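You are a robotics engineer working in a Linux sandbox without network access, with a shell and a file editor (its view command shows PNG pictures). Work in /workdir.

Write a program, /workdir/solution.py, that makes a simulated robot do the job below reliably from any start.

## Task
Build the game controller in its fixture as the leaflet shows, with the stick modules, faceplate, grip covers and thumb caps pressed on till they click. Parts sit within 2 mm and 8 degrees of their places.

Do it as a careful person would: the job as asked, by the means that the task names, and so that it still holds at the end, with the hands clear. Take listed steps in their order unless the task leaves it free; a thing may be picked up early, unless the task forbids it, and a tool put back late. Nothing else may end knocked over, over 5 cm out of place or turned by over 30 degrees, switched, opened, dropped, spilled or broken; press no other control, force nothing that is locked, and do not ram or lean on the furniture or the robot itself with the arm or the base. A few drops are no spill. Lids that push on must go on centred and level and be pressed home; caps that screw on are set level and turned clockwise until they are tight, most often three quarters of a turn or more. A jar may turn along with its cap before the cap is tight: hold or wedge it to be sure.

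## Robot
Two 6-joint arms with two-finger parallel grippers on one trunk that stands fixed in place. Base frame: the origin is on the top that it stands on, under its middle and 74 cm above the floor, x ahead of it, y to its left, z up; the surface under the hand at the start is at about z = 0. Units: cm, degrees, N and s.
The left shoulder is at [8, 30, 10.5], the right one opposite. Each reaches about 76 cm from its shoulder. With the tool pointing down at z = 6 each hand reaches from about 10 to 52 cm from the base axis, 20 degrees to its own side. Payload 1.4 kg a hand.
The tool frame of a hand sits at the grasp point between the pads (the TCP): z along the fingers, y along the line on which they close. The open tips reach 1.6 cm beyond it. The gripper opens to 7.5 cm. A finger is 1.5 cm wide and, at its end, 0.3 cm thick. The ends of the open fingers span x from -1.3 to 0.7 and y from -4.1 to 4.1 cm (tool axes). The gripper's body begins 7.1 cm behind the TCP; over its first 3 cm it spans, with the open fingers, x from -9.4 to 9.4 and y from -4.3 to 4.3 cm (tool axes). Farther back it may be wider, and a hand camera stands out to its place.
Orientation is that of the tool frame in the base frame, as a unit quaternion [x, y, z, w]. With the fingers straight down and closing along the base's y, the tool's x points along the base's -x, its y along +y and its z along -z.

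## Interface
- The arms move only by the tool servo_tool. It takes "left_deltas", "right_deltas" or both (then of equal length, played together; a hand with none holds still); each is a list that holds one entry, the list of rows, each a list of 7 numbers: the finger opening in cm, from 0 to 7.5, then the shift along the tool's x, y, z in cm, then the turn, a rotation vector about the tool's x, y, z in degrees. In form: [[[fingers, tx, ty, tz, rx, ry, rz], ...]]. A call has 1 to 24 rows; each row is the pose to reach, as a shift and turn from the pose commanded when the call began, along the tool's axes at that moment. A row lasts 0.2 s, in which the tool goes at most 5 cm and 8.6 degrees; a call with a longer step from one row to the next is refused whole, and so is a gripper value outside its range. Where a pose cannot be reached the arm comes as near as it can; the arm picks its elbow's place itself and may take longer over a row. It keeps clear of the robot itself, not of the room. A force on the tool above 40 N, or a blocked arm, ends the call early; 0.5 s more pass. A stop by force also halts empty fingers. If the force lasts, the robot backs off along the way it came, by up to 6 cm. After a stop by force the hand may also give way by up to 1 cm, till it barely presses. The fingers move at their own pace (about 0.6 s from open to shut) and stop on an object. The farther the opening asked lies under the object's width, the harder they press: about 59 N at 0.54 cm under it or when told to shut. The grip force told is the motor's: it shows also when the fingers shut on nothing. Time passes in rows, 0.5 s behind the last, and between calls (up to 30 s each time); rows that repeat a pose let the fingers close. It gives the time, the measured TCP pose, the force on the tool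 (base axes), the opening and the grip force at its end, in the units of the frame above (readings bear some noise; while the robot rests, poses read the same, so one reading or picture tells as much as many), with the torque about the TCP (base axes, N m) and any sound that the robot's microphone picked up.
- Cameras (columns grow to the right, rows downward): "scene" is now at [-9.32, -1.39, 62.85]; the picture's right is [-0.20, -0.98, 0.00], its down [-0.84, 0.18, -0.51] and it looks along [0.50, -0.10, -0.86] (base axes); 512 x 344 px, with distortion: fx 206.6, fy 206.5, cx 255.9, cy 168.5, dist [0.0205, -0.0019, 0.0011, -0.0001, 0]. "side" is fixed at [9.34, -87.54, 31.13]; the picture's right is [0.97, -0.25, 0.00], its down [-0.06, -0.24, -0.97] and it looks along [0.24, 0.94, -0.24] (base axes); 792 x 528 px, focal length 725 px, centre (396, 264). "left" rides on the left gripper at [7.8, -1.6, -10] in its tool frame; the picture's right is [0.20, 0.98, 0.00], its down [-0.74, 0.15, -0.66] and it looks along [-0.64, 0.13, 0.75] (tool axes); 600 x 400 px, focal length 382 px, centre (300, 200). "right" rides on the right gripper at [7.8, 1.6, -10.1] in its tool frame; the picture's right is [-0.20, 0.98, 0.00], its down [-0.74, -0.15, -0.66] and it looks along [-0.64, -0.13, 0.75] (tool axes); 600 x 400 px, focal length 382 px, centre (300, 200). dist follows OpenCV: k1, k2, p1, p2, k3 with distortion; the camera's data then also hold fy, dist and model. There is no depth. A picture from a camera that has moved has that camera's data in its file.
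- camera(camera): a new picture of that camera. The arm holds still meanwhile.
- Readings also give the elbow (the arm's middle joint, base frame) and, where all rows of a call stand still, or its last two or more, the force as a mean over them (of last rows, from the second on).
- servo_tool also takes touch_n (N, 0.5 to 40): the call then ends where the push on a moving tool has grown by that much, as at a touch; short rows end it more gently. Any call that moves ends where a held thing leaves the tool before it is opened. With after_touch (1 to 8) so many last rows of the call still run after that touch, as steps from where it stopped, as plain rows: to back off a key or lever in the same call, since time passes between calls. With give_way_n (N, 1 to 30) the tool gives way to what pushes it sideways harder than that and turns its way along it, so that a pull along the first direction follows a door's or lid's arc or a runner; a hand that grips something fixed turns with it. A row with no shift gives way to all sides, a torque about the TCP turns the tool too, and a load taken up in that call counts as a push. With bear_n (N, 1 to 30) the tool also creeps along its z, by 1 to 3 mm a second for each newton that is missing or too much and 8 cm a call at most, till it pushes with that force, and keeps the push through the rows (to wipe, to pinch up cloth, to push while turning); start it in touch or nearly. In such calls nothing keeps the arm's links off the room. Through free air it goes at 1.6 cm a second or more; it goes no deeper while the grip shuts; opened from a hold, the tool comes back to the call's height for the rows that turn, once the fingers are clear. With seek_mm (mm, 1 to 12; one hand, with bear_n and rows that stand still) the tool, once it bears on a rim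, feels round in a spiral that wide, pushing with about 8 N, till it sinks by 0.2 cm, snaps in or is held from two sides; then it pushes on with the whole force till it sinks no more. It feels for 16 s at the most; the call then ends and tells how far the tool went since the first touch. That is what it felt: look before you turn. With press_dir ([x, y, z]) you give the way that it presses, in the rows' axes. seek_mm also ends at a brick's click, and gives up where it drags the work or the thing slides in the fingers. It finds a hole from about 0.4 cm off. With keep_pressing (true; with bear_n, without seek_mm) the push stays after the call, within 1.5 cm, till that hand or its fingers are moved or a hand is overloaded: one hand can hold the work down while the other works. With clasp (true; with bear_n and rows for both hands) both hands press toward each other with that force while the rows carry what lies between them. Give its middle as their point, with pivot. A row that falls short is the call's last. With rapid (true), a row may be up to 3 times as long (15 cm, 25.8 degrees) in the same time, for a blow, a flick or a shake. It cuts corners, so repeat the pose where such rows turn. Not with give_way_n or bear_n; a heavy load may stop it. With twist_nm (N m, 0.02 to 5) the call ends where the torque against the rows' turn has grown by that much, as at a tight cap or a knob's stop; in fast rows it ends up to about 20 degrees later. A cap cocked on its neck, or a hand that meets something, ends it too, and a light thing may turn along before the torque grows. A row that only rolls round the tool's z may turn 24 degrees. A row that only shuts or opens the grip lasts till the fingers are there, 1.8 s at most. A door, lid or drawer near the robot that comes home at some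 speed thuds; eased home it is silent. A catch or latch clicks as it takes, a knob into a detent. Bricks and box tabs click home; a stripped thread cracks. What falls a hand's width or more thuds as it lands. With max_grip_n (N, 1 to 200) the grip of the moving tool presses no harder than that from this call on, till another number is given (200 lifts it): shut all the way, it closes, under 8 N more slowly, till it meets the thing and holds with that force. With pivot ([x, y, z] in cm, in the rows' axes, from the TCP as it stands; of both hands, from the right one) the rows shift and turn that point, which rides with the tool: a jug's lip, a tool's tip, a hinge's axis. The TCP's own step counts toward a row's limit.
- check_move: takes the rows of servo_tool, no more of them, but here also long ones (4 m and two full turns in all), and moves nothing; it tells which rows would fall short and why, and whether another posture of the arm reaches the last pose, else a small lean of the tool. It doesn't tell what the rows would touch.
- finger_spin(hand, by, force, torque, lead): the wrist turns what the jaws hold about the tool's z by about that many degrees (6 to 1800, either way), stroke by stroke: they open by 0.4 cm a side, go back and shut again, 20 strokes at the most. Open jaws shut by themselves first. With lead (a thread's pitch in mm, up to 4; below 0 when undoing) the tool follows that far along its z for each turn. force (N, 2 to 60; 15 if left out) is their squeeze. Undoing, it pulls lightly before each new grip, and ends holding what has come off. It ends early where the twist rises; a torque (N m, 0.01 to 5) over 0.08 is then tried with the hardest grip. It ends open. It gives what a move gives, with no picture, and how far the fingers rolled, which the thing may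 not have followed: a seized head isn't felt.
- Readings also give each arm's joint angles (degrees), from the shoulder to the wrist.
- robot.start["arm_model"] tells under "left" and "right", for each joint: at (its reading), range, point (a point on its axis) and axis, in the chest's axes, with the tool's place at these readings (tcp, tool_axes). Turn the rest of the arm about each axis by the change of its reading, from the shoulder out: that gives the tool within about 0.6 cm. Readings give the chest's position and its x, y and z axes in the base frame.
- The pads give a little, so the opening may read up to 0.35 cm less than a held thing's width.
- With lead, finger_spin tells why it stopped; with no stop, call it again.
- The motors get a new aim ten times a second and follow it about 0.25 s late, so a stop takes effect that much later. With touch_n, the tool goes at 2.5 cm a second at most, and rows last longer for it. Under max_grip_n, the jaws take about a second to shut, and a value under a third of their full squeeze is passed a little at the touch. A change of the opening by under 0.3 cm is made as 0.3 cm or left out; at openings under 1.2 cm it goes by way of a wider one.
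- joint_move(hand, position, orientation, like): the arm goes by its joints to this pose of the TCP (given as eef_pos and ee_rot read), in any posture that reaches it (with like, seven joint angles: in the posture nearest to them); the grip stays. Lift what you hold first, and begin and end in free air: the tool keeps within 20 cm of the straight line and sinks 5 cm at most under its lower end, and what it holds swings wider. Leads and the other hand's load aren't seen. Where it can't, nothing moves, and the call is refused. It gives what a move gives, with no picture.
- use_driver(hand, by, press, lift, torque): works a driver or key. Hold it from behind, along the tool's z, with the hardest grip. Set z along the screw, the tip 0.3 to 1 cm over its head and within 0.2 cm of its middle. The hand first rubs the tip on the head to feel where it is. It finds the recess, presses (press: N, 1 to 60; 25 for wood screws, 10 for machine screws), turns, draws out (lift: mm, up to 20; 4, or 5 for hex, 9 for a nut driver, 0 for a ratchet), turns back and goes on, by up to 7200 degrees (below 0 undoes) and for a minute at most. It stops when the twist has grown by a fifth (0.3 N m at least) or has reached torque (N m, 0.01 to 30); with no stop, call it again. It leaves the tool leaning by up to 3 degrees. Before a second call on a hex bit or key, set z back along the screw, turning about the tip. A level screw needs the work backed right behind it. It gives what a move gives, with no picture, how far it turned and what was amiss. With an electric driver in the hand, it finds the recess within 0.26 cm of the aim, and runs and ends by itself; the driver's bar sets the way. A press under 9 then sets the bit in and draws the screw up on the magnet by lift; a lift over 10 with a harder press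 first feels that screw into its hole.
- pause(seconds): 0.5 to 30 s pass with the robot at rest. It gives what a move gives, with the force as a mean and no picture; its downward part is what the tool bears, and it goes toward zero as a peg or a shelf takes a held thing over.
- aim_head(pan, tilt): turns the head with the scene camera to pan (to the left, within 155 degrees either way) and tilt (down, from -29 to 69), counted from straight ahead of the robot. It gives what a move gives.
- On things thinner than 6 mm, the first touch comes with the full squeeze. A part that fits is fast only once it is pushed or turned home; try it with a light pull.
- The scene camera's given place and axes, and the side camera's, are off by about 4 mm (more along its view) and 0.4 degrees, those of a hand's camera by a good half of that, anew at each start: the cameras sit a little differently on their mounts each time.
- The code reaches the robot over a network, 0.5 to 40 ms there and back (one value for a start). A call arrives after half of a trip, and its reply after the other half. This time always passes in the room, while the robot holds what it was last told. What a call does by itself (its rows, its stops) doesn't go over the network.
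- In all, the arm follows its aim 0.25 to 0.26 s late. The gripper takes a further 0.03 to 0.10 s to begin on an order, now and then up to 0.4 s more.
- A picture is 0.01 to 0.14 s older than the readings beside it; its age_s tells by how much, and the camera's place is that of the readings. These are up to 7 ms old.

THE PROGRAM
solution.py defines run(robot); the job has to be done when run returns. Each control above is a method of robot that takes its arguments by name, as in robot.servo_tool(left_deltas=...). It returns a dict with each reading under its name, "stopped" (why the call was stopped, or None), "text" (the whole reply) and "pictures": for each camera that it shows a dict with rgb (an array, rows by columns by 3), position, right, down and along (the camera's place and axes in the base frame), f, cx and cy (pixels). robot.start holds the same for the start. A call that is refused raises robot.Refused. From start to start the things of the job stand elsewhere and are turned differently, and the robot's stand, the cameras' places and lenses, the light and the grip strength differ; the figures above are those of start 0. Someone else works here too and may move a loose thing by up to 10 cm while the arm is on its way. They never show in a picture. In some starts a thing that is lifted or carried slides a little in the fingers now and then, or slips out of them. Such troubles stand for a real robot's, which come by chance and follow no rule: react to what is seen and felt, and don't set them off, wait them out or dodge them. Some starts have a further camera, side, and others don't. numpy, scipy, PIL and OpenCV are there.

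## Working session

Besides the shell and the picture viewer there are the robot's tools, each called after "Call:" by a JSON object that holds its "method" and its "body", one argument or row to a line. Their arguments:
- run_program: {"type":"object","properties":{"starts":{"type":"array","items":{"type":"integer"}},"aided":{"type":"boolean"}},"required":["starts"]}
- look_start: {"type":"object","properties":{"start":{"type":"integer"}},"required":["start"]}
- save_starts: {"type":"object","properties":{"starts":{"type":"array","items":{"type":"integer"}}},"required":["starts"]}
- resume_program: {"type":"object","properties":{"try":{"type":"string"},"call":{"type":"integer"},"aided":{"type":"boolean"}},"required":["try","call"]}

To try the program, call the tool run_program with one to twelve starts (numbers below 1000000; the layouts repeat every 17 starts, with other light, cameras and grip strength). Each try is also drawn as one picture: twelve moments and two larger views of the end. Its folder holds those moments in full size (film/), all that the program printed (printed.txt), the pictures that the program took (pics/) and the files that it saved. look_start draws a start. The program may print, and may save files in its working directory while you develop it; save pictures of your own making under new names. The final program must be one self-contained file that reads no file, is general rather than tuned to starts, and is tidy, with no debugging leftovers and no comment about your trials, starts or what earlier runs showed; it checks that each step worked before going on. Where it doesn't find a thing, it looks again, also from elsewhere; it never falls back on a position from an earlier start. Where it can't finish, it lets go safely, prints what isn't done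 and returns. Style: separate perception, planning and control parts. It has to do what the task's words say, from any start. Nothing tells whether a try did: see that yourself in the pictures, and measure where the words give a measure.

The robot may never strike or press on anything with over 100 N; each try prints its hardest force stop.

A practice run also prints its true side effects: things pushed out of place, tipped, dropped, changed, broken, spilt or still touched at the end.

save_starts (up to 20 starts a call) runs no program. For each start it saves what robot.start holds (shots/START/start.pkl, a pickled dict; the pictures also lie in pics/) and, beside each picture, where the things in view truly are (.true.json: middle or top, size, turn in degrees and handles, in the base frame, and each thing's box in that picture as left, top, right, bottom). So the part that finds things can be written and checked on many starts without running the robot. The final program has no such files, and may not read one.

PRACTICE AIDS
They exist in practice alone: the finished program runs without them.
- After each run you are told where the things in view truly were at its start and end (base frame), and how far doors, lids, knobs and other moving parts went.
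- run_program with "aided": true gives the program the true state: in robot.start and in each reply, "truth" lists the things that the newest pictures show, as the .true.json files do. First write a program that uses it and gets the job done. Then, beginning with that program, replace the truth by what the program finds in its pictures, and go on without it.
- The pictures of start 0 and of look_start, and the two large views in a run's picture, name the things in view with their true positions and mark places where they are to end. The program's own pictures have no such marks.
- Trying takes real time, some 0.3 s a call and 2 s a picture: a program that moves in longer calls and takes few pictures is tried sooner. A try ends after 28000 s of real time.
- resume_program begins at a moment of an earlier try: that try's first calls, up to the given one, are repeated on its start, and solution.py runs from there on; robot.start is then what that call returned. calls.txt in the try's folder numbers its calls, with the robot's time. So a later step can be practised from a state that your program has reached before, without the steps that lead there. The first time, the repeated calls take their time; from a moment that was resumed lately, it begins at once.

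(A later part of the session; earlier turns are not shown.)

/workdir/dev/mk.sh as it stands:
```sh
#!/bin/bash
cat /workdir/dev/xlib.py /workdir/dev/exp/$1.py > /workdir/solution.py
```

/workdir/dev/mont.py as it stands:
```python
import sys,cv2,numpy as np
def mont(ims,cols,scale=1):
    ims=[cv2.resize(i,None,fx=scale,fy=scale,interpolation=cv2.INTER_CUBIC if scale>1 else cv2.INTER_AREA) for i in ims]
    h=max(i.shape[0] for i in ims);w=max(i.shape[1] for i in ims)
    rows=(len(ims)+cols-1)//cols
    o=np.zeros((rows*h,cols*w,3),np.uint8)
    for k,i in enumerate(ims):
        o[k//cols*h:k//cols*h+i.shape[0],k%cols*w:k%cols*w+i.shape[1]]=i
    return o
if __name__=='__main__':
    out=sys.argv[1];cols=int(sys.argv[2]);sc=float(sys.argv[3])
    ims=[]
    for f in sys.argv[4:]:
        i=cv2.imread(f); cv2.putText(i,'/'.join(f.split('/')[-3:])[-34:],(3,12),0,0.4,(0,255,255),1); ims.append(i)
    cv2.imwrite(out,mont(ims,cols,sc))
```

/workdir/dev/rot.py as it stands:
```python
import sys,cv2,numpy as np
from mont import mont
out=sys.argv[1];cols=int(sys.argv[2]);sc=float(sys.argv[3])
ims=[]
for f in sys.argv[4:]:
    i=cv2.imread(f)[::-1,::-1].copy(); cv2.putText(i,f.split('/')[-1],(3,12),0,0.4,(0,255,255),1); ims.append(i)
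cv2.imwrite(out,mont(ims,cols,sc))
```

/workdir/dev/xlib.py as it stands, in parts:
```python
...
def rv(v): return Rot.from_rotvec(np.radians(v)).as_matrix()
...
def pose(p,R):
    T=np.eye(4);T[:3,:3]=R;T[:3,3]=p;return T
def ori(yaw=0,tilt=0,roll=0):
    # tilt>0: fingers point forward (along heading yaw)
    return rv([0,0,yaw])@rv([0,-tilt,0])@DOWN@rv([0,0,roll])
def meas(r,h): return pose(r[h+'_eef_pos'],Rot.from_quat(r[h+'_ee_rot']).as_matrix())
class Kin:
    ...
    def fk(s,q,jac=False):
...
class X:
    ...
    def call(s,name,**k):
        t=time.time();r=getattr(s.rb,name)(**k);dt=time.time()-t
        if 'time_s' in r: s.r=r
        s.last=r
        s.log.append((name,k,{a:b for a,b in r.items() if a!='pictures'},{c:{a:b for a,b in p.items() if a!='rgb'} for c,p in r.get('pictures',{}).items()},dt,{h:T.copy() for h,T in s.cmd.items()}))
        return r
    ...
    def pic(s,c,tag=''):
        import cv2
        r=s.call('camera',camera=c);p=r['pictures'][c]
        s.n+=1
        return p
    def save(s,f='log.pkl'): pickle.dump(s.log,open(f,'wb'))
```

```bash
cd /workdir; cat >> dev/xlib.py <<'E'
CAM={'left':([7.8,-1.6,-10.],),'right':([7.8,1.6,-10.1],)}
class J(X):
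    """joint-space mover"""
    def __init__(s,robot):
        super().__init__(robot)
        s.K={h:Kin(robot.start['arm_model'][h],np.array(robot.start['chest position'])) for h in('left','right')}
        s.qc={};s.shots=[];s.t0=time.time()
        p=robot.start['pictures']
        s.TC={h:np.linalg.inv(meas(robot.start,h))@pose(p[h]['position'],np.array([p[h]['right'],p[h]['down'],p[h]['along']]).T) for h in s.K}
    def q(s,h): return np.array(s.r[h+'_joint angles'])[[0,1,3,4,5,6]]
    def sync(s,h,T=None):
        T=meas(s.r,h) if T is None else T
        q,ok=s.K[h].ik(T,s.q(h))
        s.call('joint_move',hand=h,position=[float(v) for v in T[:3,3]],orientation=[float(v) for v in Rot.from_matrix(T[:3,:3]).as_quat()])
        s.cmd[h]=T;s.qc[h]=q
    def ik(s,h,T,m=3):
        K=s.K[h]
        for q0 in (s.qc.get(h),K.at):
            q,ok=K.ik(T,q0)
            if ok and (q>K.rng[:,0]+m).all() and (q<K.rng[:,1]-m).all() and q[2]>15: return q
    def play(s,h,qs,grip=None,**k):
        if grip is not None: s.grip[h]=grip
        K=s.K[h];Ts=[];q0=s.qc[h]
        for q in qs:
            n=1
            while True:
                P=[K.fk(q0+(q-q0)*i/n) for i in range(n+1)]
                if all(np.linalg.norm(a[:3,3]-b[:3,3])<4.5 and Rot.from_matrix(a[:3,:3].T@b[:3,:3]).magnitude()<np.radians(8) for a,b in zip(P,P[1:])): break
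                n=n+1+n//4
            Ts+=P[1:];q0=q
        while Ts:
            ch,Ts=Ts[:20],Ts[20:]
            I=np.linalg.inv(s.cmd[h])
            R=[[float(v) for v in [s.grip[h],*(I@T)[:3,3],*np.degrees(Rot.from_matrix((I@T)[:3,:3]).as_rotvec())]] for T in ch]
            s.cmd[h]=ch[-1]
            r=s.call('servo_tool',**{h+'_deltas':[R]},**k)
            ex=[l for l in r['text'].split('\n') if not l.startswith(('left_','right_','chest','head','time_s','right joints','left joints'))]
            if ex: print(r['time_s'],ex)
        s.qc[h]=q0
        return r
    def line(s,h,T,grip=None,hold=1,step=3,**k):
        A=s.cmd[h];n=int(np.linalg.norm(T[:3,3]-A[:3,3])/step)+1
        q1=s.ik(h,T)
        if q1 is None: return None
        q0=s.qc[h];qs=[]
        for i in range(1,n):
            q=q0+(q1-q0)*i/n;M=s.K[h].fk(q);M[:3,3]=A[:3,3]+(T[:3,3]-A[:3,3])*i/n
            qq,ok=s.K[h].ik(M,q)
            qs.append(qq if ok and (np.abs(qq-s.K[h].rng.T)>2).all() else q)
        return s.play(h,qs+[q1]*(1+hold),grip,**k)
    def shot(s,c,tag=''):
        p=s.pic(c)
        s.shots.append(dict(cam=c,tag=tag,pic=dict(p),r={a:b for a,b in s.r.items() if a not in('pictures','arm_model')},qc={h:q.copy() for h,q in s.qc.items()}))
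        return p
    def view(s,h,pt,yaw,tilt,dist,side=0,up=0,roll=0):
        """tool pose whose camera sees pt at picture direction (side,up) from dist"""
        R=ori(yaw,tilt,roll);C=s.TC[h];d=np.array([side,up,1.]);d/=np.linalg.norm(d)
        return pose(np.array(pt)-R@(C[:3,3]+C[:3,:3]@d*dist),R)
    def dump(s,f='shots.pkl'):
        pickle.dump(dict(shots=s.shots,start={a:b for a,b in s.rb.start.items() if a!='pictures'}),open(f,'wb'));s.save()
        print('real',round(time.time()-s.t0),'s; pictures',len(s.shots))
E
cat > dev/exp/e3.py <<'E'
def run(robot):
    x=J(robot)
    th={t['name']:t for t in robot.start['truth']}
    yc=th['main circuit board']['centre'][1]-23.2
    yc=np.round((yc+6)/5)*5-6
    rg=np.random.default_rng(int(robot.start['head pan, tilt'][1]*10))
    for h in('left','right'): x.sync(h)
    for h,sg in(('right',-1),('left',1)):
        home=x.cmd[h].copy()
        V=[]
        for _ in range(3000):
            pt=[31+rg.uniform(-4,4),yc+rg.uniform(-7,7),1.5]
            T=x.view(h,pt,rg.uniform(-100,100),rg.uniform(-25,25),rg.uniform(13,23),rg.uniform(-.15,.15),rg.uniform(-.3,-.1))
            T[:3,:3]=T[:3,:3]@rv([rg.uniform(-10,10),0,0])
            pts=np.array([[0,4,1.6],[0,-4,1.6],[-9.4,4.3,-7.1],[-9.4,-4.3,-7.1],[10,0,-9]])@T[:3,:3].T+T[:3,3]
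            if pts[:,2].min()<5 or pts[:,0].max()>50 or pts[:,0].min()<12 or (sg*pts[:,1]).min()<-19: continue
            q=x.ik(h,T)
            if q is not None: V.append((q,T))
            if len(V)==40: break
        print(h,len(V))
        while V:
            i=np.argmin([np.abs(q-x.qc[h]).max() for q,T in V]);q,T=V.pop(i)
            x.line(h,T,hold=2);x.shot(h,'fix')
        x.line(h,home)
    x.dump()
E
dev/mk.sh e3
```

```text
(no output)
```

Call:
{"method": "run_program", "body": {
  "starts": [6,9,0],
  "aided": true
}}

```text
start 6: the program ran to its end; ended at 142 s after 164 calls; force stops 0; side effects: none; picture: runs/006_start6/film.png
truly, at the start (base frame, cm): battery pack middle [44.7, 12.7, 0.5], turned 20.0 degrees; main circuit board middle [42.5, 28.5, 1.8], turned -85.0 degrees; rumble motor middle [20.3, 24.1, 0.7], turned 82.0 degrees; shoulder button middle [45.3, -0.3, 0.8], turned 65.0 degrees; rumble motor middle [14.5, 13.2, 0.7], turned 32.0 degrees; shoulder button middle [9.9, 1.4, 0.8], turned -78.0 degrees; red face button middle [31.1, -8.6, 0.9], turned 103.0 degrees; blue face button middle [47.0, 6.6, 0.9], turned 46.0 degrees; green face button middle [20.3, -4.2, 0.9], turned -124.0 degrees; direction pad middle [42.9, -5.3, 1.0], turned 144.0 degrees; centre button middle [37.4, -32.9, 0.8], turned 96.0 degrees; white faceplate middle [40.9, -19.2, 1.5], turned -90.0 degrees; orange stick module middle [22.5, 29.1, 1.1], turned 118.0 degrees; orange thumb cap middle [33.1, -33.0, 0.9], turned 151.0 degrees; left grip cover middle [28.9, 46.3, 1.0], turned -6.0 degrees; purple stick module middle [18.6, 0.2, 1.1], turned 121.0 degrees
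truly, at the end (base frame, cm): battery pack middle [44.7, 12.7, 0.5], turned 20.0 degrees; main circuit board middle [42.5, 28.5, 1.8], turned -85.0 degrees; rumble motor middle [20.3, 24.1, 0.7], turned 82.0 degrees; shoulder button middle [45.3, -0.3, 0.8], turned 65.0 degrees; rumble motor middle [14.5, 13.2, 0.7], turned 32.0 degrees; shoulder button middle [9.9, 1.4, 0.8], turned -78.0 degrees; red face button middle [31.1, -8.6, 0.9], turned 103.0 degrees; blue face button middle [47.0, 6.6, 0.9], turned 46.0 degrees; green face button middle [20.3, -4.2, 0.9], turned -124.0 degrees; direction pad middle [42.9, -5.3, 1.0], turned 144.0 degrees; centre button middle [37.4, -32.9, 0.8], turned 96.0 degrees; white faceplate middle [40.9, -19.2, 1.5], turned -90.0 degrees; orange stick module middle [22.5, 29.1, 1.1], turned 118.0 degrees; orange thumb cap middle [33.1, -33.0, 0.9], turned 151.0 degrees; left grip cover middle [28.9, 46.3, 1.0], turned -6.0 degrees; purple stick module middle [18.6, 0.2, 1.1], turned 121.0 degrees
right 40
left 40
real 60 s; pictures 80

start 9: the program ran to its end; ended at 144 s after 164 calls; force stops 0; side effects: none; picture: runs/006_start9/film.png
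truly, at the start (base frame, cm): battery pack middle [44.7, 8.5, 0.5], turned 56.0 degrees; main circuit board middle [42.4, 25.4, 1.8], turned -97.0 degrees; rumble motor middle [18.3, 31.0, 0.7], turned -59.0 degrees; shoulder button middle [24.0, 43.4, 0.8], turned 178.0 degrees; rumble motor middle [29.0, 26.4, 1.1], turned -160.0 degrees; shoulder button middle [40.1, -0.2, 0.8], turned 77.0 degrees; yellow face button middle [30.7, -8.3, 0.9], turned 177.0 degrees; red face button middle [11.6, -16.9, 0.9], turned -111.0 degrees; blue face button middle [49.9, 6.4, 0.9], turned 180.0 degrees; green face button middle [15.2, -21.6, 0.9], turned 133.0 degrees; direction pad middle [44.2, 1.5, 1.0], turned -96.0 degrees; centre button middle [33.2, -33.5, 0.8], turned 87.0 degrees; white faceplate middle [40.9, -19.2, 1.5], turned -90.0 degrees; orange stick module middle [17.9, 0.9, 1.1], turned 166.0 degrees; orange thumb cap middle [29.9, -18.4, 1.3], turned -32.0 degrees; left grip cover middle [32.7, 19.4, 1.4], turned 70.0 degrees
truly, at the end (base frame, cm): battery pack middle [44.7, 8.5, 0.5], turned 56.0 degrees; main circuit board middle [42.4, 25.4, 1.8], turned -97.0 degrees; rumble motor middle [18.3, 31.0, 0.7], turned -59.0 degrees; shoulder button middle [24.0, 43.4, 0.8], turned 178.0 degrees; rumble motor middle [29.0, 26.4, 1.1], turned -160.0 degrees; shoulder button middle [40.1, -0.2, 0.8], turned 77.0 degrees; yellow face button middle [30.7, -8.3, 0.9], turned 177.0 degrees; red face button middle [11.6, -16.9, 0.9], turned -111.0 degrees; blue face button middle [49.9, 6.4, 0.9], turned 180.0 degrees; green face button middle [15.2, -21.6, 0.9], turned 133.0 degrees; direction pad middle [44.2, 1.5, 1.0], turned -96.0 degrees; centre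 button middle [33.2, -33.5, 0.8], turned 87.0 degrees; white faceplate middle [40.9, -19.2, 1.5], turned -90.0 degrees; orange stick module middle [17.9, 0.9, 1.1], turned 166.0 degrees; orange thumb cap middle [29.9, -18.4, 1.3], turned -32.0 degrees; left grip cover middle [32.7, 19.4, 1.4], turned 70.0 degrees
right 40
left 40
real 62 s; pictures 80

start 0: the program ran to its end; ended at 148 s after 165 calls; force stops 0; side effects: none; picture: runs/006_start0/film.png
truly, at the start (base frame, cm): battery pack middle [43.4, -12.3, 0.5], turned -24.0 degrees; main circuit board middle [41.6, 17.2, 1.8], turned -90.0 degrees; rumble motor middle [19.7, 21.7, 0.7], turned 141.0 degrees; shoulder button middle [41.1, 28.2, 1.1], turned -147.0 degrees; rumble motor middle [26.4, 32.1, 0.7], turned 128.0 degrees; shoulder button middle [50.0, 6.1, 0.8], turned 97.0 degrees; yellow face button middle [42.1, -2.3, 0.9], turned -110.0 degrees; red face button middle [20.4, -33.1, 0.9], turned -147.0 degrees; blue face button middle [31.4, -22.1, 1.3], turned 135.0 degrees; green face button middle [30.3, -28.2, 1.3], turned 12.0 degrees; direction pad middle [43.0, -6.2, 1.0], turned 174.0 degrees; centre button middle [45.0, -17.5, 0.8], turned 21.0 degrees; white faceplate middle [40.9, -29.2, 1.5], turned -90.0 degrees; orange stick module middle [46.7, -0.8, 1.1], turned -163.0 degrees; orange thumb cap middle [18.0, -6.2, 0.9], turned 178.0 degrees; left grip cover middle [33.8, 20.7, 1.4], turned 116.0 degrees
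truly, at the end (base frame, cm): battery pack middle [43.4, -12.3, 0.5], turned -24.0 degrees; main circuit board middle [41.6, 17.2, 1.8], turned -90.0 degrees; rumble motor middle [19.7, 21.7, 0.7], turned 141.0 degrees; shoulder button middle [41.1, 28.2, 1.1], turned -147.0 degrees; rumble motor middle [26.4, 32.1, 0.7], turned 128.0 degrees; shoulder button middle [50.0, 6.1, 0.8], turned 97.0 degrees; yellow face button middle [42.1, -2.3, 0.9], turned -110.0 degrees; red face button middle [20.4, -33.1, 0.9], turned -147.0 degrees; blue face button middle [31.4, -22.1, 1.3], turned 135.0 degrees; green face button middle [30.3, -28.2, 1.3], turned 12.0 degrees; direction pad middle [43.0, -6.2, 1.0], turned 174.0 degrees; centre button middle [45.0, -17.5, 0.8], turned 21.0 degrees; white faceplate middle [40.9, -29.2, 1.5], turned -90.0 degrees; orange stick module middle [46.7, -0.8, 1.1], turned -163.0 degrees; orange thumb cap middle [18.0, -6.2, 0.9], turned 178.0 degrees; left grip cover middle [33.8, 20.7, 1.4], turned 116.0 degrees
right 40
left 40
real 63 s; pictures 80
```

```bash
cd /workdir; ls runs/006_start9/pics/*.png | tail -n +5 | awk 'NR%7==1' | xargs python3 dev/rot.py dev/v/a.png 3 1
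```

```text
(no output)
```

View /workdir/dev/v/a.png

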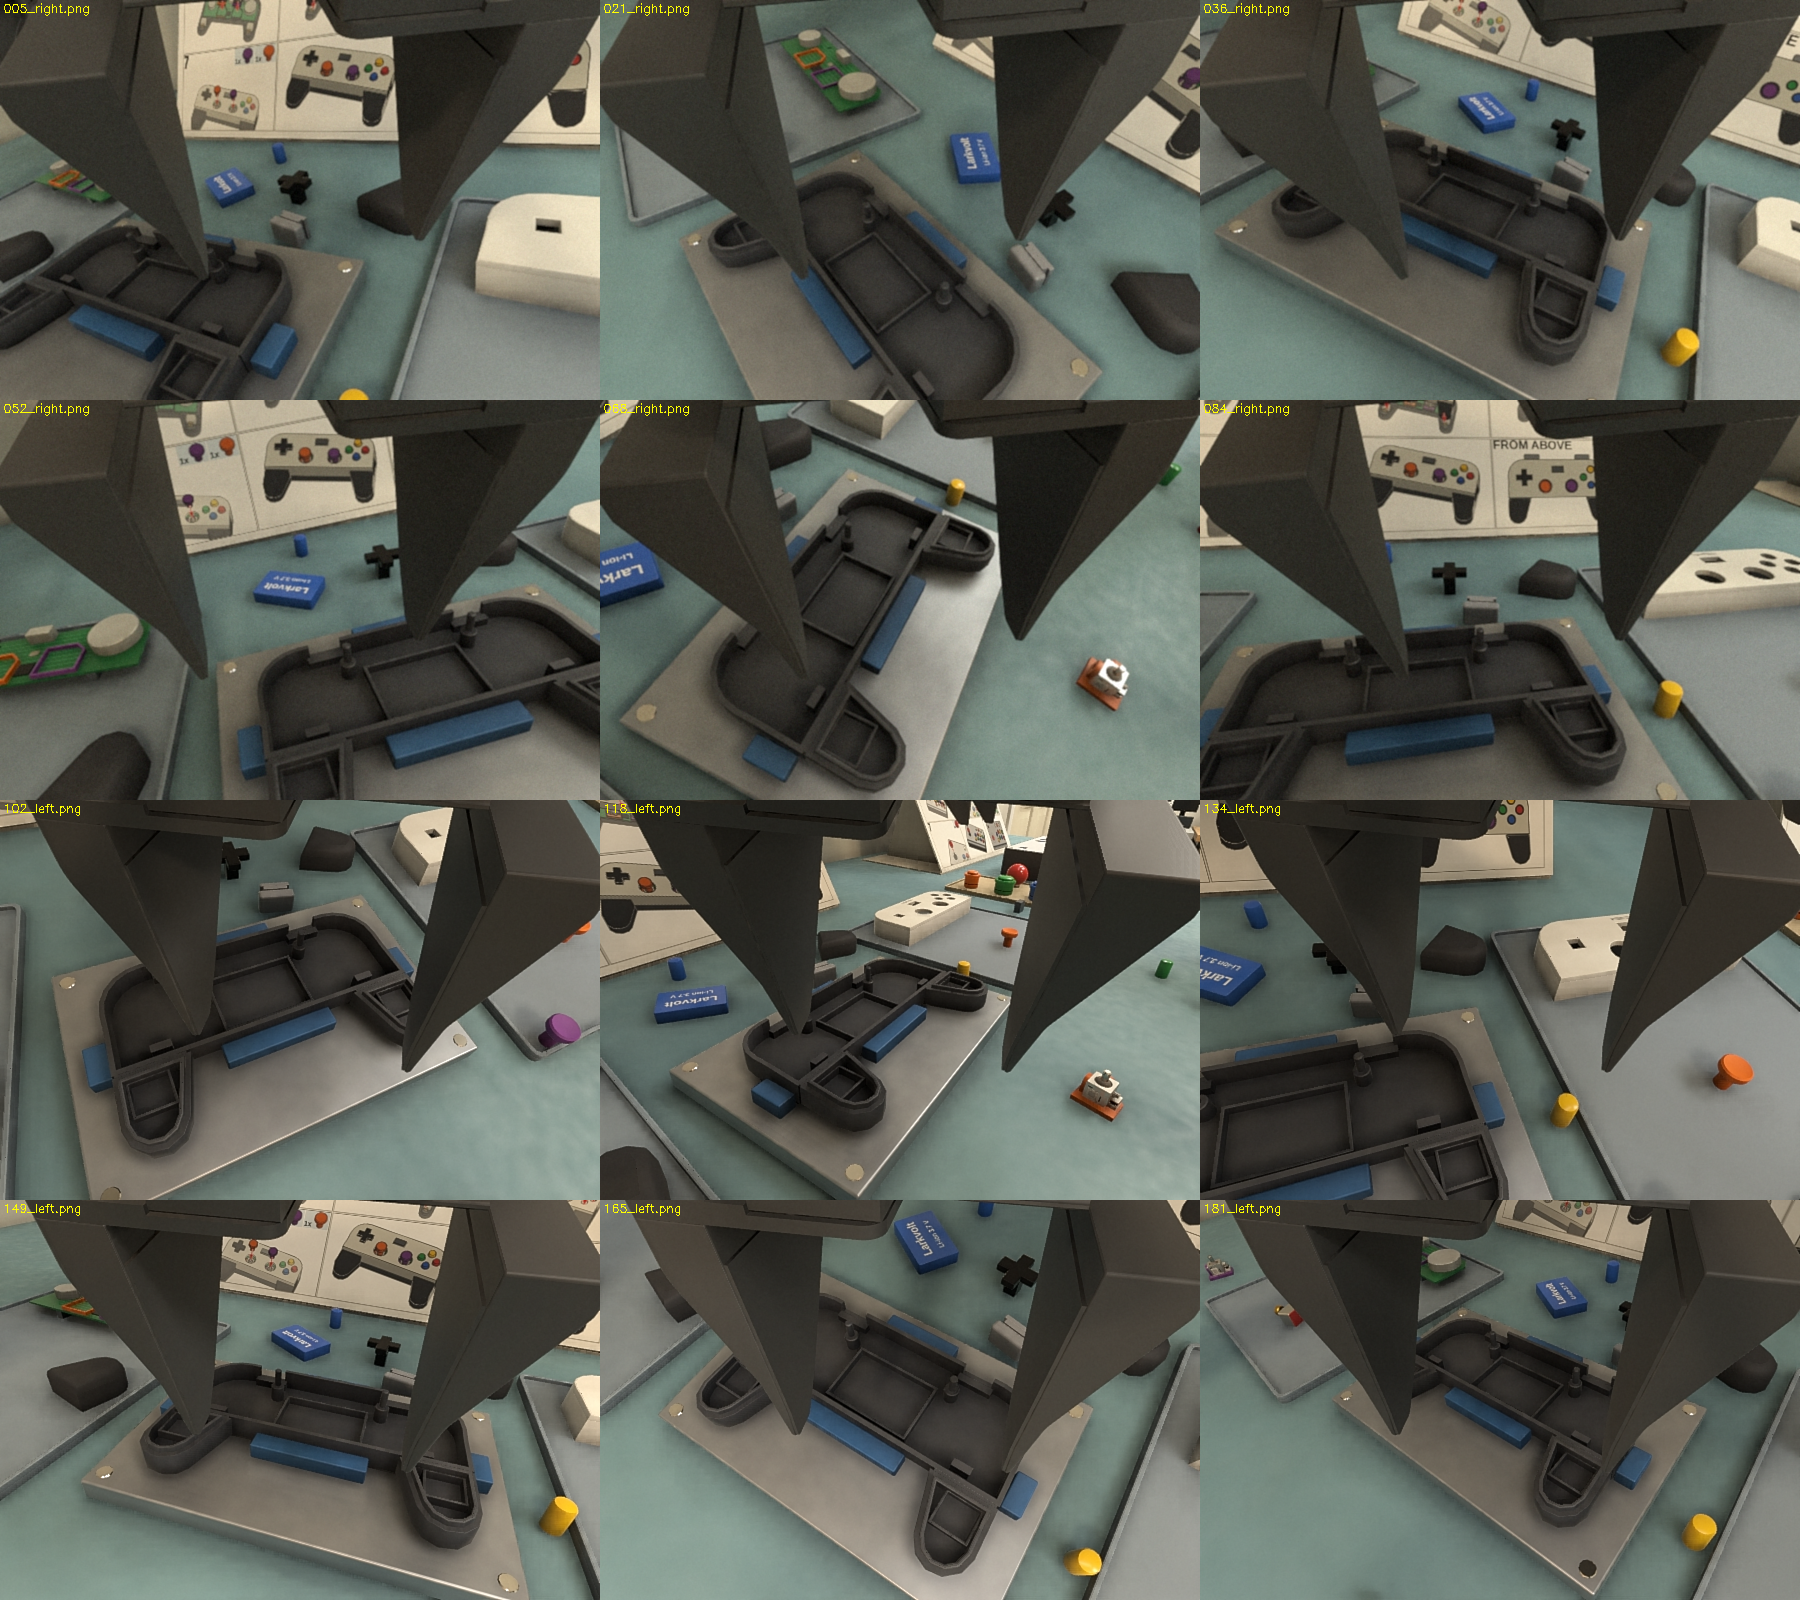

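```bash
cd /workdir; cat > dev/sfm.py <<'E'
import sys;sys.path.insert(0,'/workdir/dev')
from xlib import *
import cv2,scipy.sparse as sp,scipy.sparse.linalg as spl
np.set_printoptions(precision=2,suppress=True,linewidth=200)
def camT(p): return pose(p['position'],Rot.from_matrix(np.array([p['right'],p['down'],p['along']]).T).as_matrix())
def fmask(ims):
    g=np.array([cv2.GaussianBlur(i,(0,0),2).astype(np.float32) for i in ims])
    m=np.percentile(g.max(3),85,axis=0)
    c=np.percentile(g.max(3)-g.min(3),90,axis=0)
    M=((c<np.percentile(c,30)+3)&(m<130)).astype(np.uint8)
    M=cv2.morphologyEx(M,cv2.MORPH_CLOSE,np.ones((9,9)))
    n,l,st,_=cv2.connectedComponentsWithStats(M)
    M=np.isin(l,[i for i in range(1,n) if st[i,4]>5000]).astype(np.uint8)
    return cv2.dilate(M,np.ones((13,13)))
def skew(v):
    S=np.zeros(v.shape[:-1]+(3,3));S[...,0,1]=-v[...,2];S[...,0,2]=v[...,1];S[...,1,0]=v[...,2];S[...,1,2]=-v[...,0];S[...,2,0]=-v[...,1];S[...,2,1]=v[...,0];return S
def sfm(run,tag=None):
    D=pickle.load(open(run+'/shots.pkl','rb'));S=[s for s in D['shots'] if tag is None or s['tag']==tag]
    masks={h:fmask([s['pic']['rgb'] for s in S if s['cam']==h]) for h in set(s['cam'] for s in S)}
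    cv2.imwrite('/workdir/dev/v/mask.png',np.hstack(list(masks.values()))*255)
    sift=cv2.SIFT_create(1500,contrastThreshold=0.012);F=[]
    for s in S:
        g=cv2.cvtColor(s['pic']['rgb'],cv2.COLOR_RGB2GRAY);g=(255*(g/255.)**.7).astype(np.uint8)
        k,d=sift.detectAndCompute(g,1-masks[s['cam']])
        d=np.sqrt(d/d.sum(1,keepdims=True)).astype(np.float32)
        F.append(((np.array([a.pt for a in k])+0.25-[300,200])/381.8,d))
    T0=np.array([camT(s['pic']) for s in S]);n=len(S);M=[]
    for i in range(n):
        for j in range(i+1,n):
            if np.degrees(np.arccos(T0[i,:3,2]@T0[j,:3,2]))>45: continue
            sim=F[i][1]@F[j][1].T;b=sim.argmax(1);a=sim.argmax(0);top=np.partition(sim,-2,1)[:,-2:]
            ok=(a[b]==np.arange(len(b)))&((1-top[:,1])<0.65*(1-top[:,0]));ii=np.where(ok)[0];jj=b[ii]
            if len(ii)<8: continue
            r1=np.c_[F[i][0][ii],np.ones(len(ii))]@T0[i,:3,:3].T;r2=np.c_[F[j][0][jj],np.ones(len(ii))]@T0[j,:3,:3].T
            w1=T0[i,:3,3]-r1*(T0[i,2,3]-1)/np.minimum(r1[:,2:],-.1);w2=T0[j,:3,3]-r2*(T0[j,2,3]-1)/np.minimum(r2[:,2:],-.1)
            k=(np.linalg.norm(w1-w2,axis=1)<5)|(w1[:,0]>50)&(w2[:,0]>50);ii=ii[k];jj=jj[k]
            if len(ii)<10: continue
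            E,inl=cv2.findEssentialMat(F[i][0][ii],F[j][0][jj],np.eye(3),cv2.RANSAC,.999,1.0/382)
            if inl is None or inl.sum()<10: continue
            k=inl.ravel()>0;M+=[(i*2000+a,j*2000+b) for a,b in zip(ii[k],jj[k])]
    M=np.array(M);from scipy.sparse.csgraph import connected_components
    _,lab=connected_components(sp.coo_matrix((np.ones(len(M)),(M[:,0],M[:,1])),(n*2000,n*2000)),directed=False)
    nodes=np.unique(M);tr={}
    for v in nodes: tr.setdefault(lab[v],[]).append(v)
    ci=[];pi=[];uv=[];X=[]
    for t in tr.values():
        c=np.array(t)//2000
        u,cnt=np.unique(c,return_counts=True);t=[v for v in t if v//2000 in u[cnt==1]];c=np.array(t)//2000
        if len(t)<3: continue
        o=np.array([F[v//2000][0][v%2000] for v in t]);r=np.einsum('nij,nj->ni',T0[c,:3,:3],np.c_[o,np.ones(len(o))]);r/=np.linalg.norm(r,axis=1)[:,None]
        A=np.eye(3)-r[:,:,None]*r[:,None,:]
        if np.linalg.eigvalsh(A.mean(0))[0]<0.01: continue
        x=np.linalg.solve(A.sum(0),np.einsum('nij,nj->i',A,T0[c,:3,3]))
        if x[2]<-5 or (np.einsum('ni,ni->n',x-T0[c,:3,3],r)<6).any(): continue
        ci+=list(c);pi+=[len(X)]*len(c);uv+=list(o);X.append(x)
    ci=np.array(ci);pi=np.array(pi);uv=np.array(uv);X=np.array(X);T=T0.copy();m=len(X)
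    print('tracks',m,'obs',len(ci),'min per cam',np.sort(np.bincount(ci,minlength=n))[:10])
    for it,c in enumerate([30,20,10,10,5,5,3,3,2,2,1,1,1,1,.7,.7,.7,.7,.7,.7]):
        R=T[ci,:3,:3];P=np.einsum('nji,nj->ni',R,X[pi]-T[ci,:3,3]);z=np.maximum(P[:,2],2)
        e=(P[:,:2]/z[:,None]-uv)*382;w=1/np.sqrt(1+(e**2).sum(1)/c**2)
        Jp=np.zeros((len(P),2,3));Jp[:,0,0]=Jp[:,1,1]=382/z;Jp[:,:,2]=-382*P[:,:2]/z[:,None]**2
        JX=Jp@R.transpose(0,2,1);JC=np.concatenate([-JX,JX@skew(X[pi]-T[ci,:3,3])],2)
        Jall=np.concatenate([JC,JX],2)*w[:,None,None]
        cols=np.c_[ci[:,None]*6+np.arange(6),6*n+pi[:,None]*3+np.arange(3)]
        Jm=sp.coo_matrix((Jall.ravel(),(np.repeat(np.arange(2*len(P)),9),np.repeat(cols,2,0).ravel())),(2*len(P),6*n+3*m)).tocsr()
        pr=np.c_[T[:,:3,3]-T0[:,:3,3],Rot.from_matrix(T[:,:3,:3]@T0[:,:3,:3].transpose(0,2,1)).as_rotvec()]
        W=np.r_[np.tile([.25,.25,.25,100,100,100],n),np.full(3*m,1e-2)]
        d=spl.spsolve((Jm.T@Jm+sp.diags(W)).tocsc(),-Jm.T@(e*w[:,None]).ravel()-W*np.r_[pr.ravel(),np.zeros(3*m)])
        dc=d[:6*n].reshape(n,6);T[:,:3,3]+=dc[:,:3];T[:,:3,:3]=Rot.from_rotvec(dc[:,3:]).as_matrix()@T[:,:3,:3];X+=d[6*n:].reshape(m,3)
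    en=np.linalg.norm(e,axis=1);print('median err',np.median(en),'inl',(en<1.5).mean())
    good=np.bincount(ci,en<1.5,n);pg=np.bincount(pi,en<1.5,m)>=3
    pickle.dump(dict(T=T,T0=T0,X=X[pg],good=good,masks=masks),open(run+'/sfm.pkl','wb'))
    return S,T,T0,X[pg],good
if __name__=='__main__':
    S,T,T0,X,good=sfm(sys.argv[1])
    for h in('right','left'):
        k=np.array([s['cam']==h for s in S])&(good>30)
        E=np.linalg.inv(T0[k])@T[k];r=np.degrees(Rot.from_matrix(E[:,:3,:3]).as_rotvec())
        print(h,k.sum(),'t',E[:,:3,3].mean(0),E[:,:3,3].std(0),'r',r.mean(0),r.std(0))
    print(np.histogram(X[:,2],np.arange(-2,5,.4)))
E
for s in 9 0 6; do time python3 dev/sfm.py runs/006_start$s; done 2>&1 | grep -v -e user -e sys
```

```text
tracks 1289 obs 7896 min per cam [ 9 21 31 38 49 54 57 60 63 64]
median err 0.5628504712688025 inl 0.6821175278622087
right 39 t [0.38 0.11 0.56] [0.25 0.26 0.23] r [ 0.6  -0.74  0.26] [0.52 0.56 0.46]
left 37 t [-0.18 -0.   -0.48] [0.34 0.54 0.21] r [-0.68  0.7  -0.06] [0.8  0.58 0.76]
(array([  0,   0,   0,   1,   5,  17,  45,  50, 134, 113, 124, 114,  81,  58,  21,  12,  17]), array([-2. , -1.6, -1.2, -0.8, -0.4, -0. ,  0.4,  0.8,  1.2,  1.6,  2. ,  2.4,  2.8,  3.2,  3.6,  4. ,  4.4,  4.8]))

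real	0m50.043s
tracks 1320 obs 9094 min per cam [ 0 15 33 36 48 48 49 51 55 57]
median err 0.5141092074022751 inl 0.725753243897075
right 36 t [-0.22  0.01  0.04] [0.26 0.14 0.43] r [ 0.03 -1.22 -0.9 ] [1.46 0.6  0.72]
left 39 t [ 0.38  0.08 -0.03] [0.22 0.18 0.33] r [0.35 1.47 0.45] [1.65 0.41 0.62]
(array([  0,   0,   0,   0,   0,   1,   6,  45,  58,  78, 209, 147, 137, 128,  72,  12,  10]), array([-2. , -1.6, -1.2, -0.8, -0.4, -0. ,  0.4,  0.8,  1.2,  1.6,  2. ,  2.4,  2.8,  3.2,  3.6,  4. ,  4.4,  4.8]))

real	0m45.958s
tracks 997 obs 6908 min per cam [ 0  0  5 18 23 27 33 34 35 36]
median err 0.5212739200048335 inl 0.7152576722640417
right 34 t [0.2  0.24 0.28] [0.45 0.27 0.14] r [ 1.54 -1.1   0.45] [0.61 1.02 1.14]
left 35 t [-0.29 -0.15 -0.26] [0.51 0.38 0.28] r [-1.66  0.68 -0.54] [1.05 1.3  1.24]
(array([ 0,  1,  2,  8, 16, 48, 58, 79, 74, 92, 82, 92, 81, 28, 12, 13, 17]), array([-2. , -1.6, -1.2, -0.8, -0.4, -0. ,  0.4,  0.8,  1.2,  1.6,  2. ,  2.4,  2.8,  3.2,  3.6,  4. ,  4.4,  4.8]))

real	0m19.736s
```

```bash
cd /workdir; cat > dev/ortho.py <<'E'
import sys;sys.path.insert(0,'/workdir/dev')
from xlib import *
import cv2
def ortho(ims,Ts,masks,P,minel=0):
    # P: HxWx3 world points
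    out=[]
    for im,T,m in zip(ims,Ts,masks):
        c=(P-T[:3,3])@T[:3,:3];u=(c[...,0]/c[...,2]*381.8+299.5).astype(np.float32);v=(c[...,1]/c[...,2]*381.8+199.5).astype(np.float32)
        o=cv2.remap(im,u,v,cv2.INTER_CUBIC).astype(np.float16)
        bad=cv2.remap(m,u,v,cv2.INTER_NEAREST,borderValue=1)>0
        d=T[:3,3]-P;bad|=d[...,2]/np.linalg.norm(d,axis=2)<np.sin(np.radians(minel))
        o[bad]=np.nan;out.append(o)
    out=np.array(out);res=np.zeros(P.shape,np.float32)
    for y in range(0,P.shape[0],50):
        a=np.sort(out[:,y:y+50].astype(np.float32),0);n=(~np.isnan(a)).sum(0)
        res[y:y+50]=np.take_along_axis(a,(n//2)[None],0)[0]
    return np.nan_to_num(res)
def grid(im,xs,ys,step=1):
    # rows: xs (descending), cols: ys (descending)
    im=np.ascontiguousarray(im)
    for x in np.arange(np.ceil(xs.min()/step)*step,xs.max(),step):
        r=int(round(np.interp(-x,-xs,np.arange(len(xs)))));cv2.putText(im,f'{x:g}',(0,r+4),0,.4,(0,255,255),1)
        for y in np.arange(np.ceil(ys.min()/step)*step,ys.max(),step):
            c=int(round(np.interp(-y,-ys,np.arange(len(ys)))));im[max(r-1,0):r+1,max(c-1,0):c+1]=(0,255,255)
    for y in np.arange(np.ceil(ys.min()/step)*step,ys.max(),step):
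        c=int(round(np.interp(-y,-ys,np.arange(len(ys)))));cv2.putText(im,f'{y:g}',(c-6,10),0,.4,(0,255,255),1)
    return im
if __name__=='__main__':
    run='/workdir/runs/006_start9'
    D=pickle.load(open(run+'/shots.pkl','rb'));F=pickle.load(open(run+'/sfm.pkl','rb'))
    k=[i for i in range(len(D['shots'])) if F['good'][i]>40]
    xs=np.arange(40,24,-.025);ys=np.arange(15,-7,-.025);O=[]
    for z in (1.0,1.6,2.2,2.8):
        P=np.dstack([*np.meshgrid(xs,ys,indexing='ij'),np.full((len(xs),len(ys)),z)])
        o=ortho([D['shots'][i]['pic']['rgb'] for i in k],F['T'][k],[F['masks'][D['shots'][i]['cam']] for i in k],P,45)
        O.append(grid((255*np.clip(o/170,0,1)**.7).astype(np.uint8)[...,::-1],xs,ys))
    cv2.imwrite('/workdir/dev/v/a.png',np.vstack([np.hstack(O[:2]),np.hstack(O[2:])]))
E
time python3 dev/ortho.py
```

```text
real	0m14.119s
user	0m14.481s
sys	0m1.318s
```

View /workdir/dev/v/a.png

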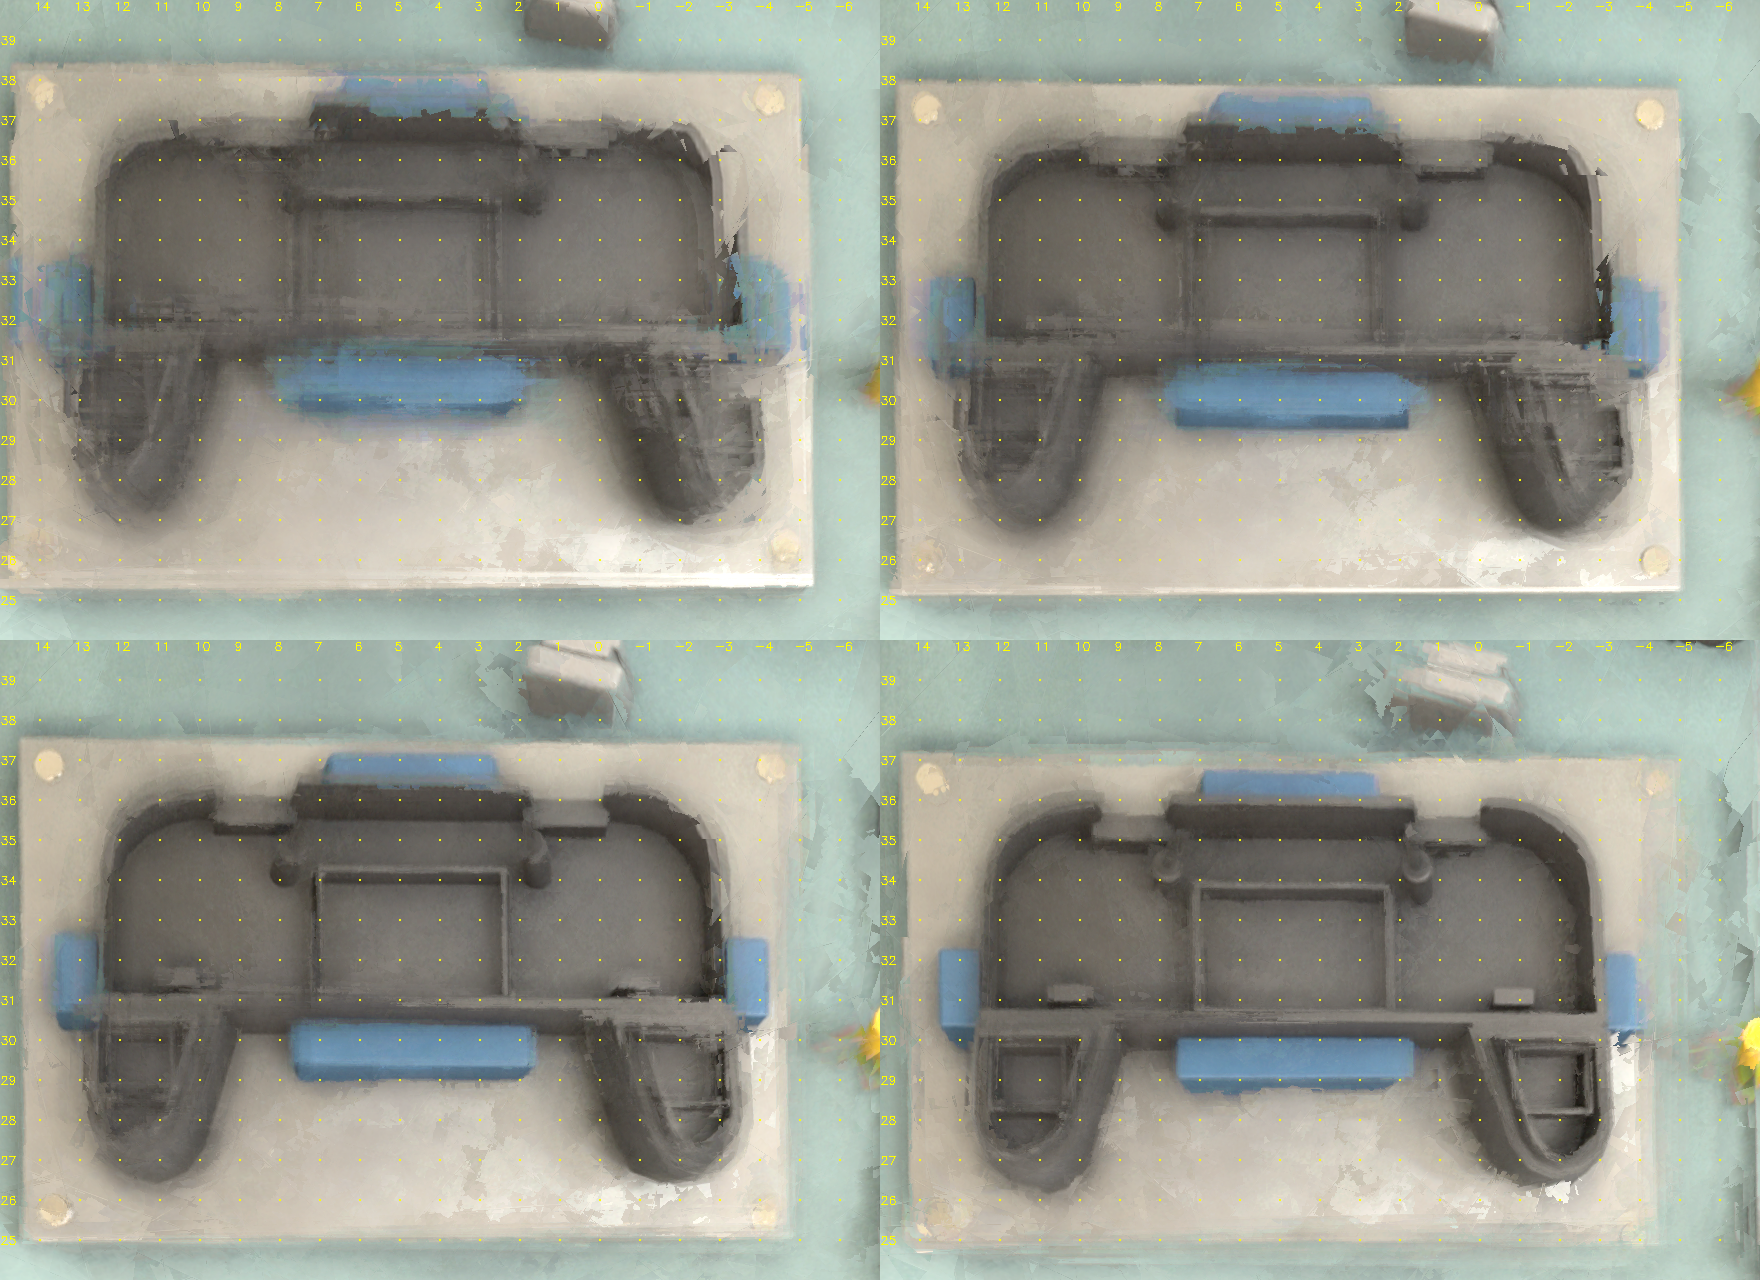

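```bash
cd /workdir; cat > dev/crop.py <<'E'
import sys;sys.path.insert(0,'/workdir/dev')
from xlib import *
import cv2
from mont import mont
def crops(S,T,masks,pt,rad,n=6,size=440,gain=170,gamma=.7,sel=None,minel=0):
    C=[]
    for i,(s,t) in enumerate(zip(S,T)):
        if sel is not None and not sel[i]: continue
        c=(np.array(pt)-t[:3,3])@t[:3,:3];u,v=c[:2]/c[2]*381.8+[299.5,199.5];r=rad/c[2]*381.8
        if c[2]<3 or not(r*.7<u<600-r*.7 and r*.7<v<400-r*.7): continue
        if masks is not None and masks[s['cam']][int(max(0,v-r*.7)):int(v+r*.7),int(max(0,u-r*.7)):int(u+r*.7)].mean()>.1: continue
        d=t[:3,3]-pt;C.append((np.linalg.norm(d),i,u,v,r,d/np.linalg.norm(d)))
    C.sort(key=lambda a:a[0]);out=[];ch=[]
    while C and len(out)<n:
        j=np.argmax([(min(np.linalg.norm(c[5]-d) for d in ch) if ch else 1)/c[0] for c in C]);_,i,u,v,r,d=C.pop(j);ch.append(d)
        k=size/(2*r);M=np.array([[-k,0,size/2+k*u],[0,-k,size/2+k*v]])
        im=cv2.warpAffine(S[i]['pic']['rgb'][...,::-1],M,(size,size),flags=cv2.INTER_CUBIC)
        im=(255*np.clip(im/gain,0,1)**gamma).astype(np.uint8);cv2.putText(im,f'{i} az{np.degrees(np.arctan2(d[1],d[0])):.0f} el{np.degrees(np.arcsin(d[2])):.0f}',(3,12),0,.45,(0,255,255),1);out.append(im)
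    return out
if __name__=='__main__':
    run='/workdir/runs/006_start0'
    D=pickle.load(open(run+'/shots.pkl','rb'));F=pickle.load(open(run+'/sfm.pkl','rb'));S=D['shots']
    sel=[s['cam']=='right' for s in S]
    o=crops(S,F['T'],F['masks'],[28.8,-12.3,2.6],2.6,4,sel=sel,gain=120)+crops(S,F['T'],F['masks'],[28.8,.8,2.6],2.6,4,sel=sel,gain=120)+crops(S,F['T'],F['masks'],[34.8,-9.5,2.6],2.2,4,sel=sel,gain=120)
    cv2.imwrite('/workdir/dev/v/a.png',mont(o,4))
E
python3 dev/crop.py
```

```text
(no output)
```

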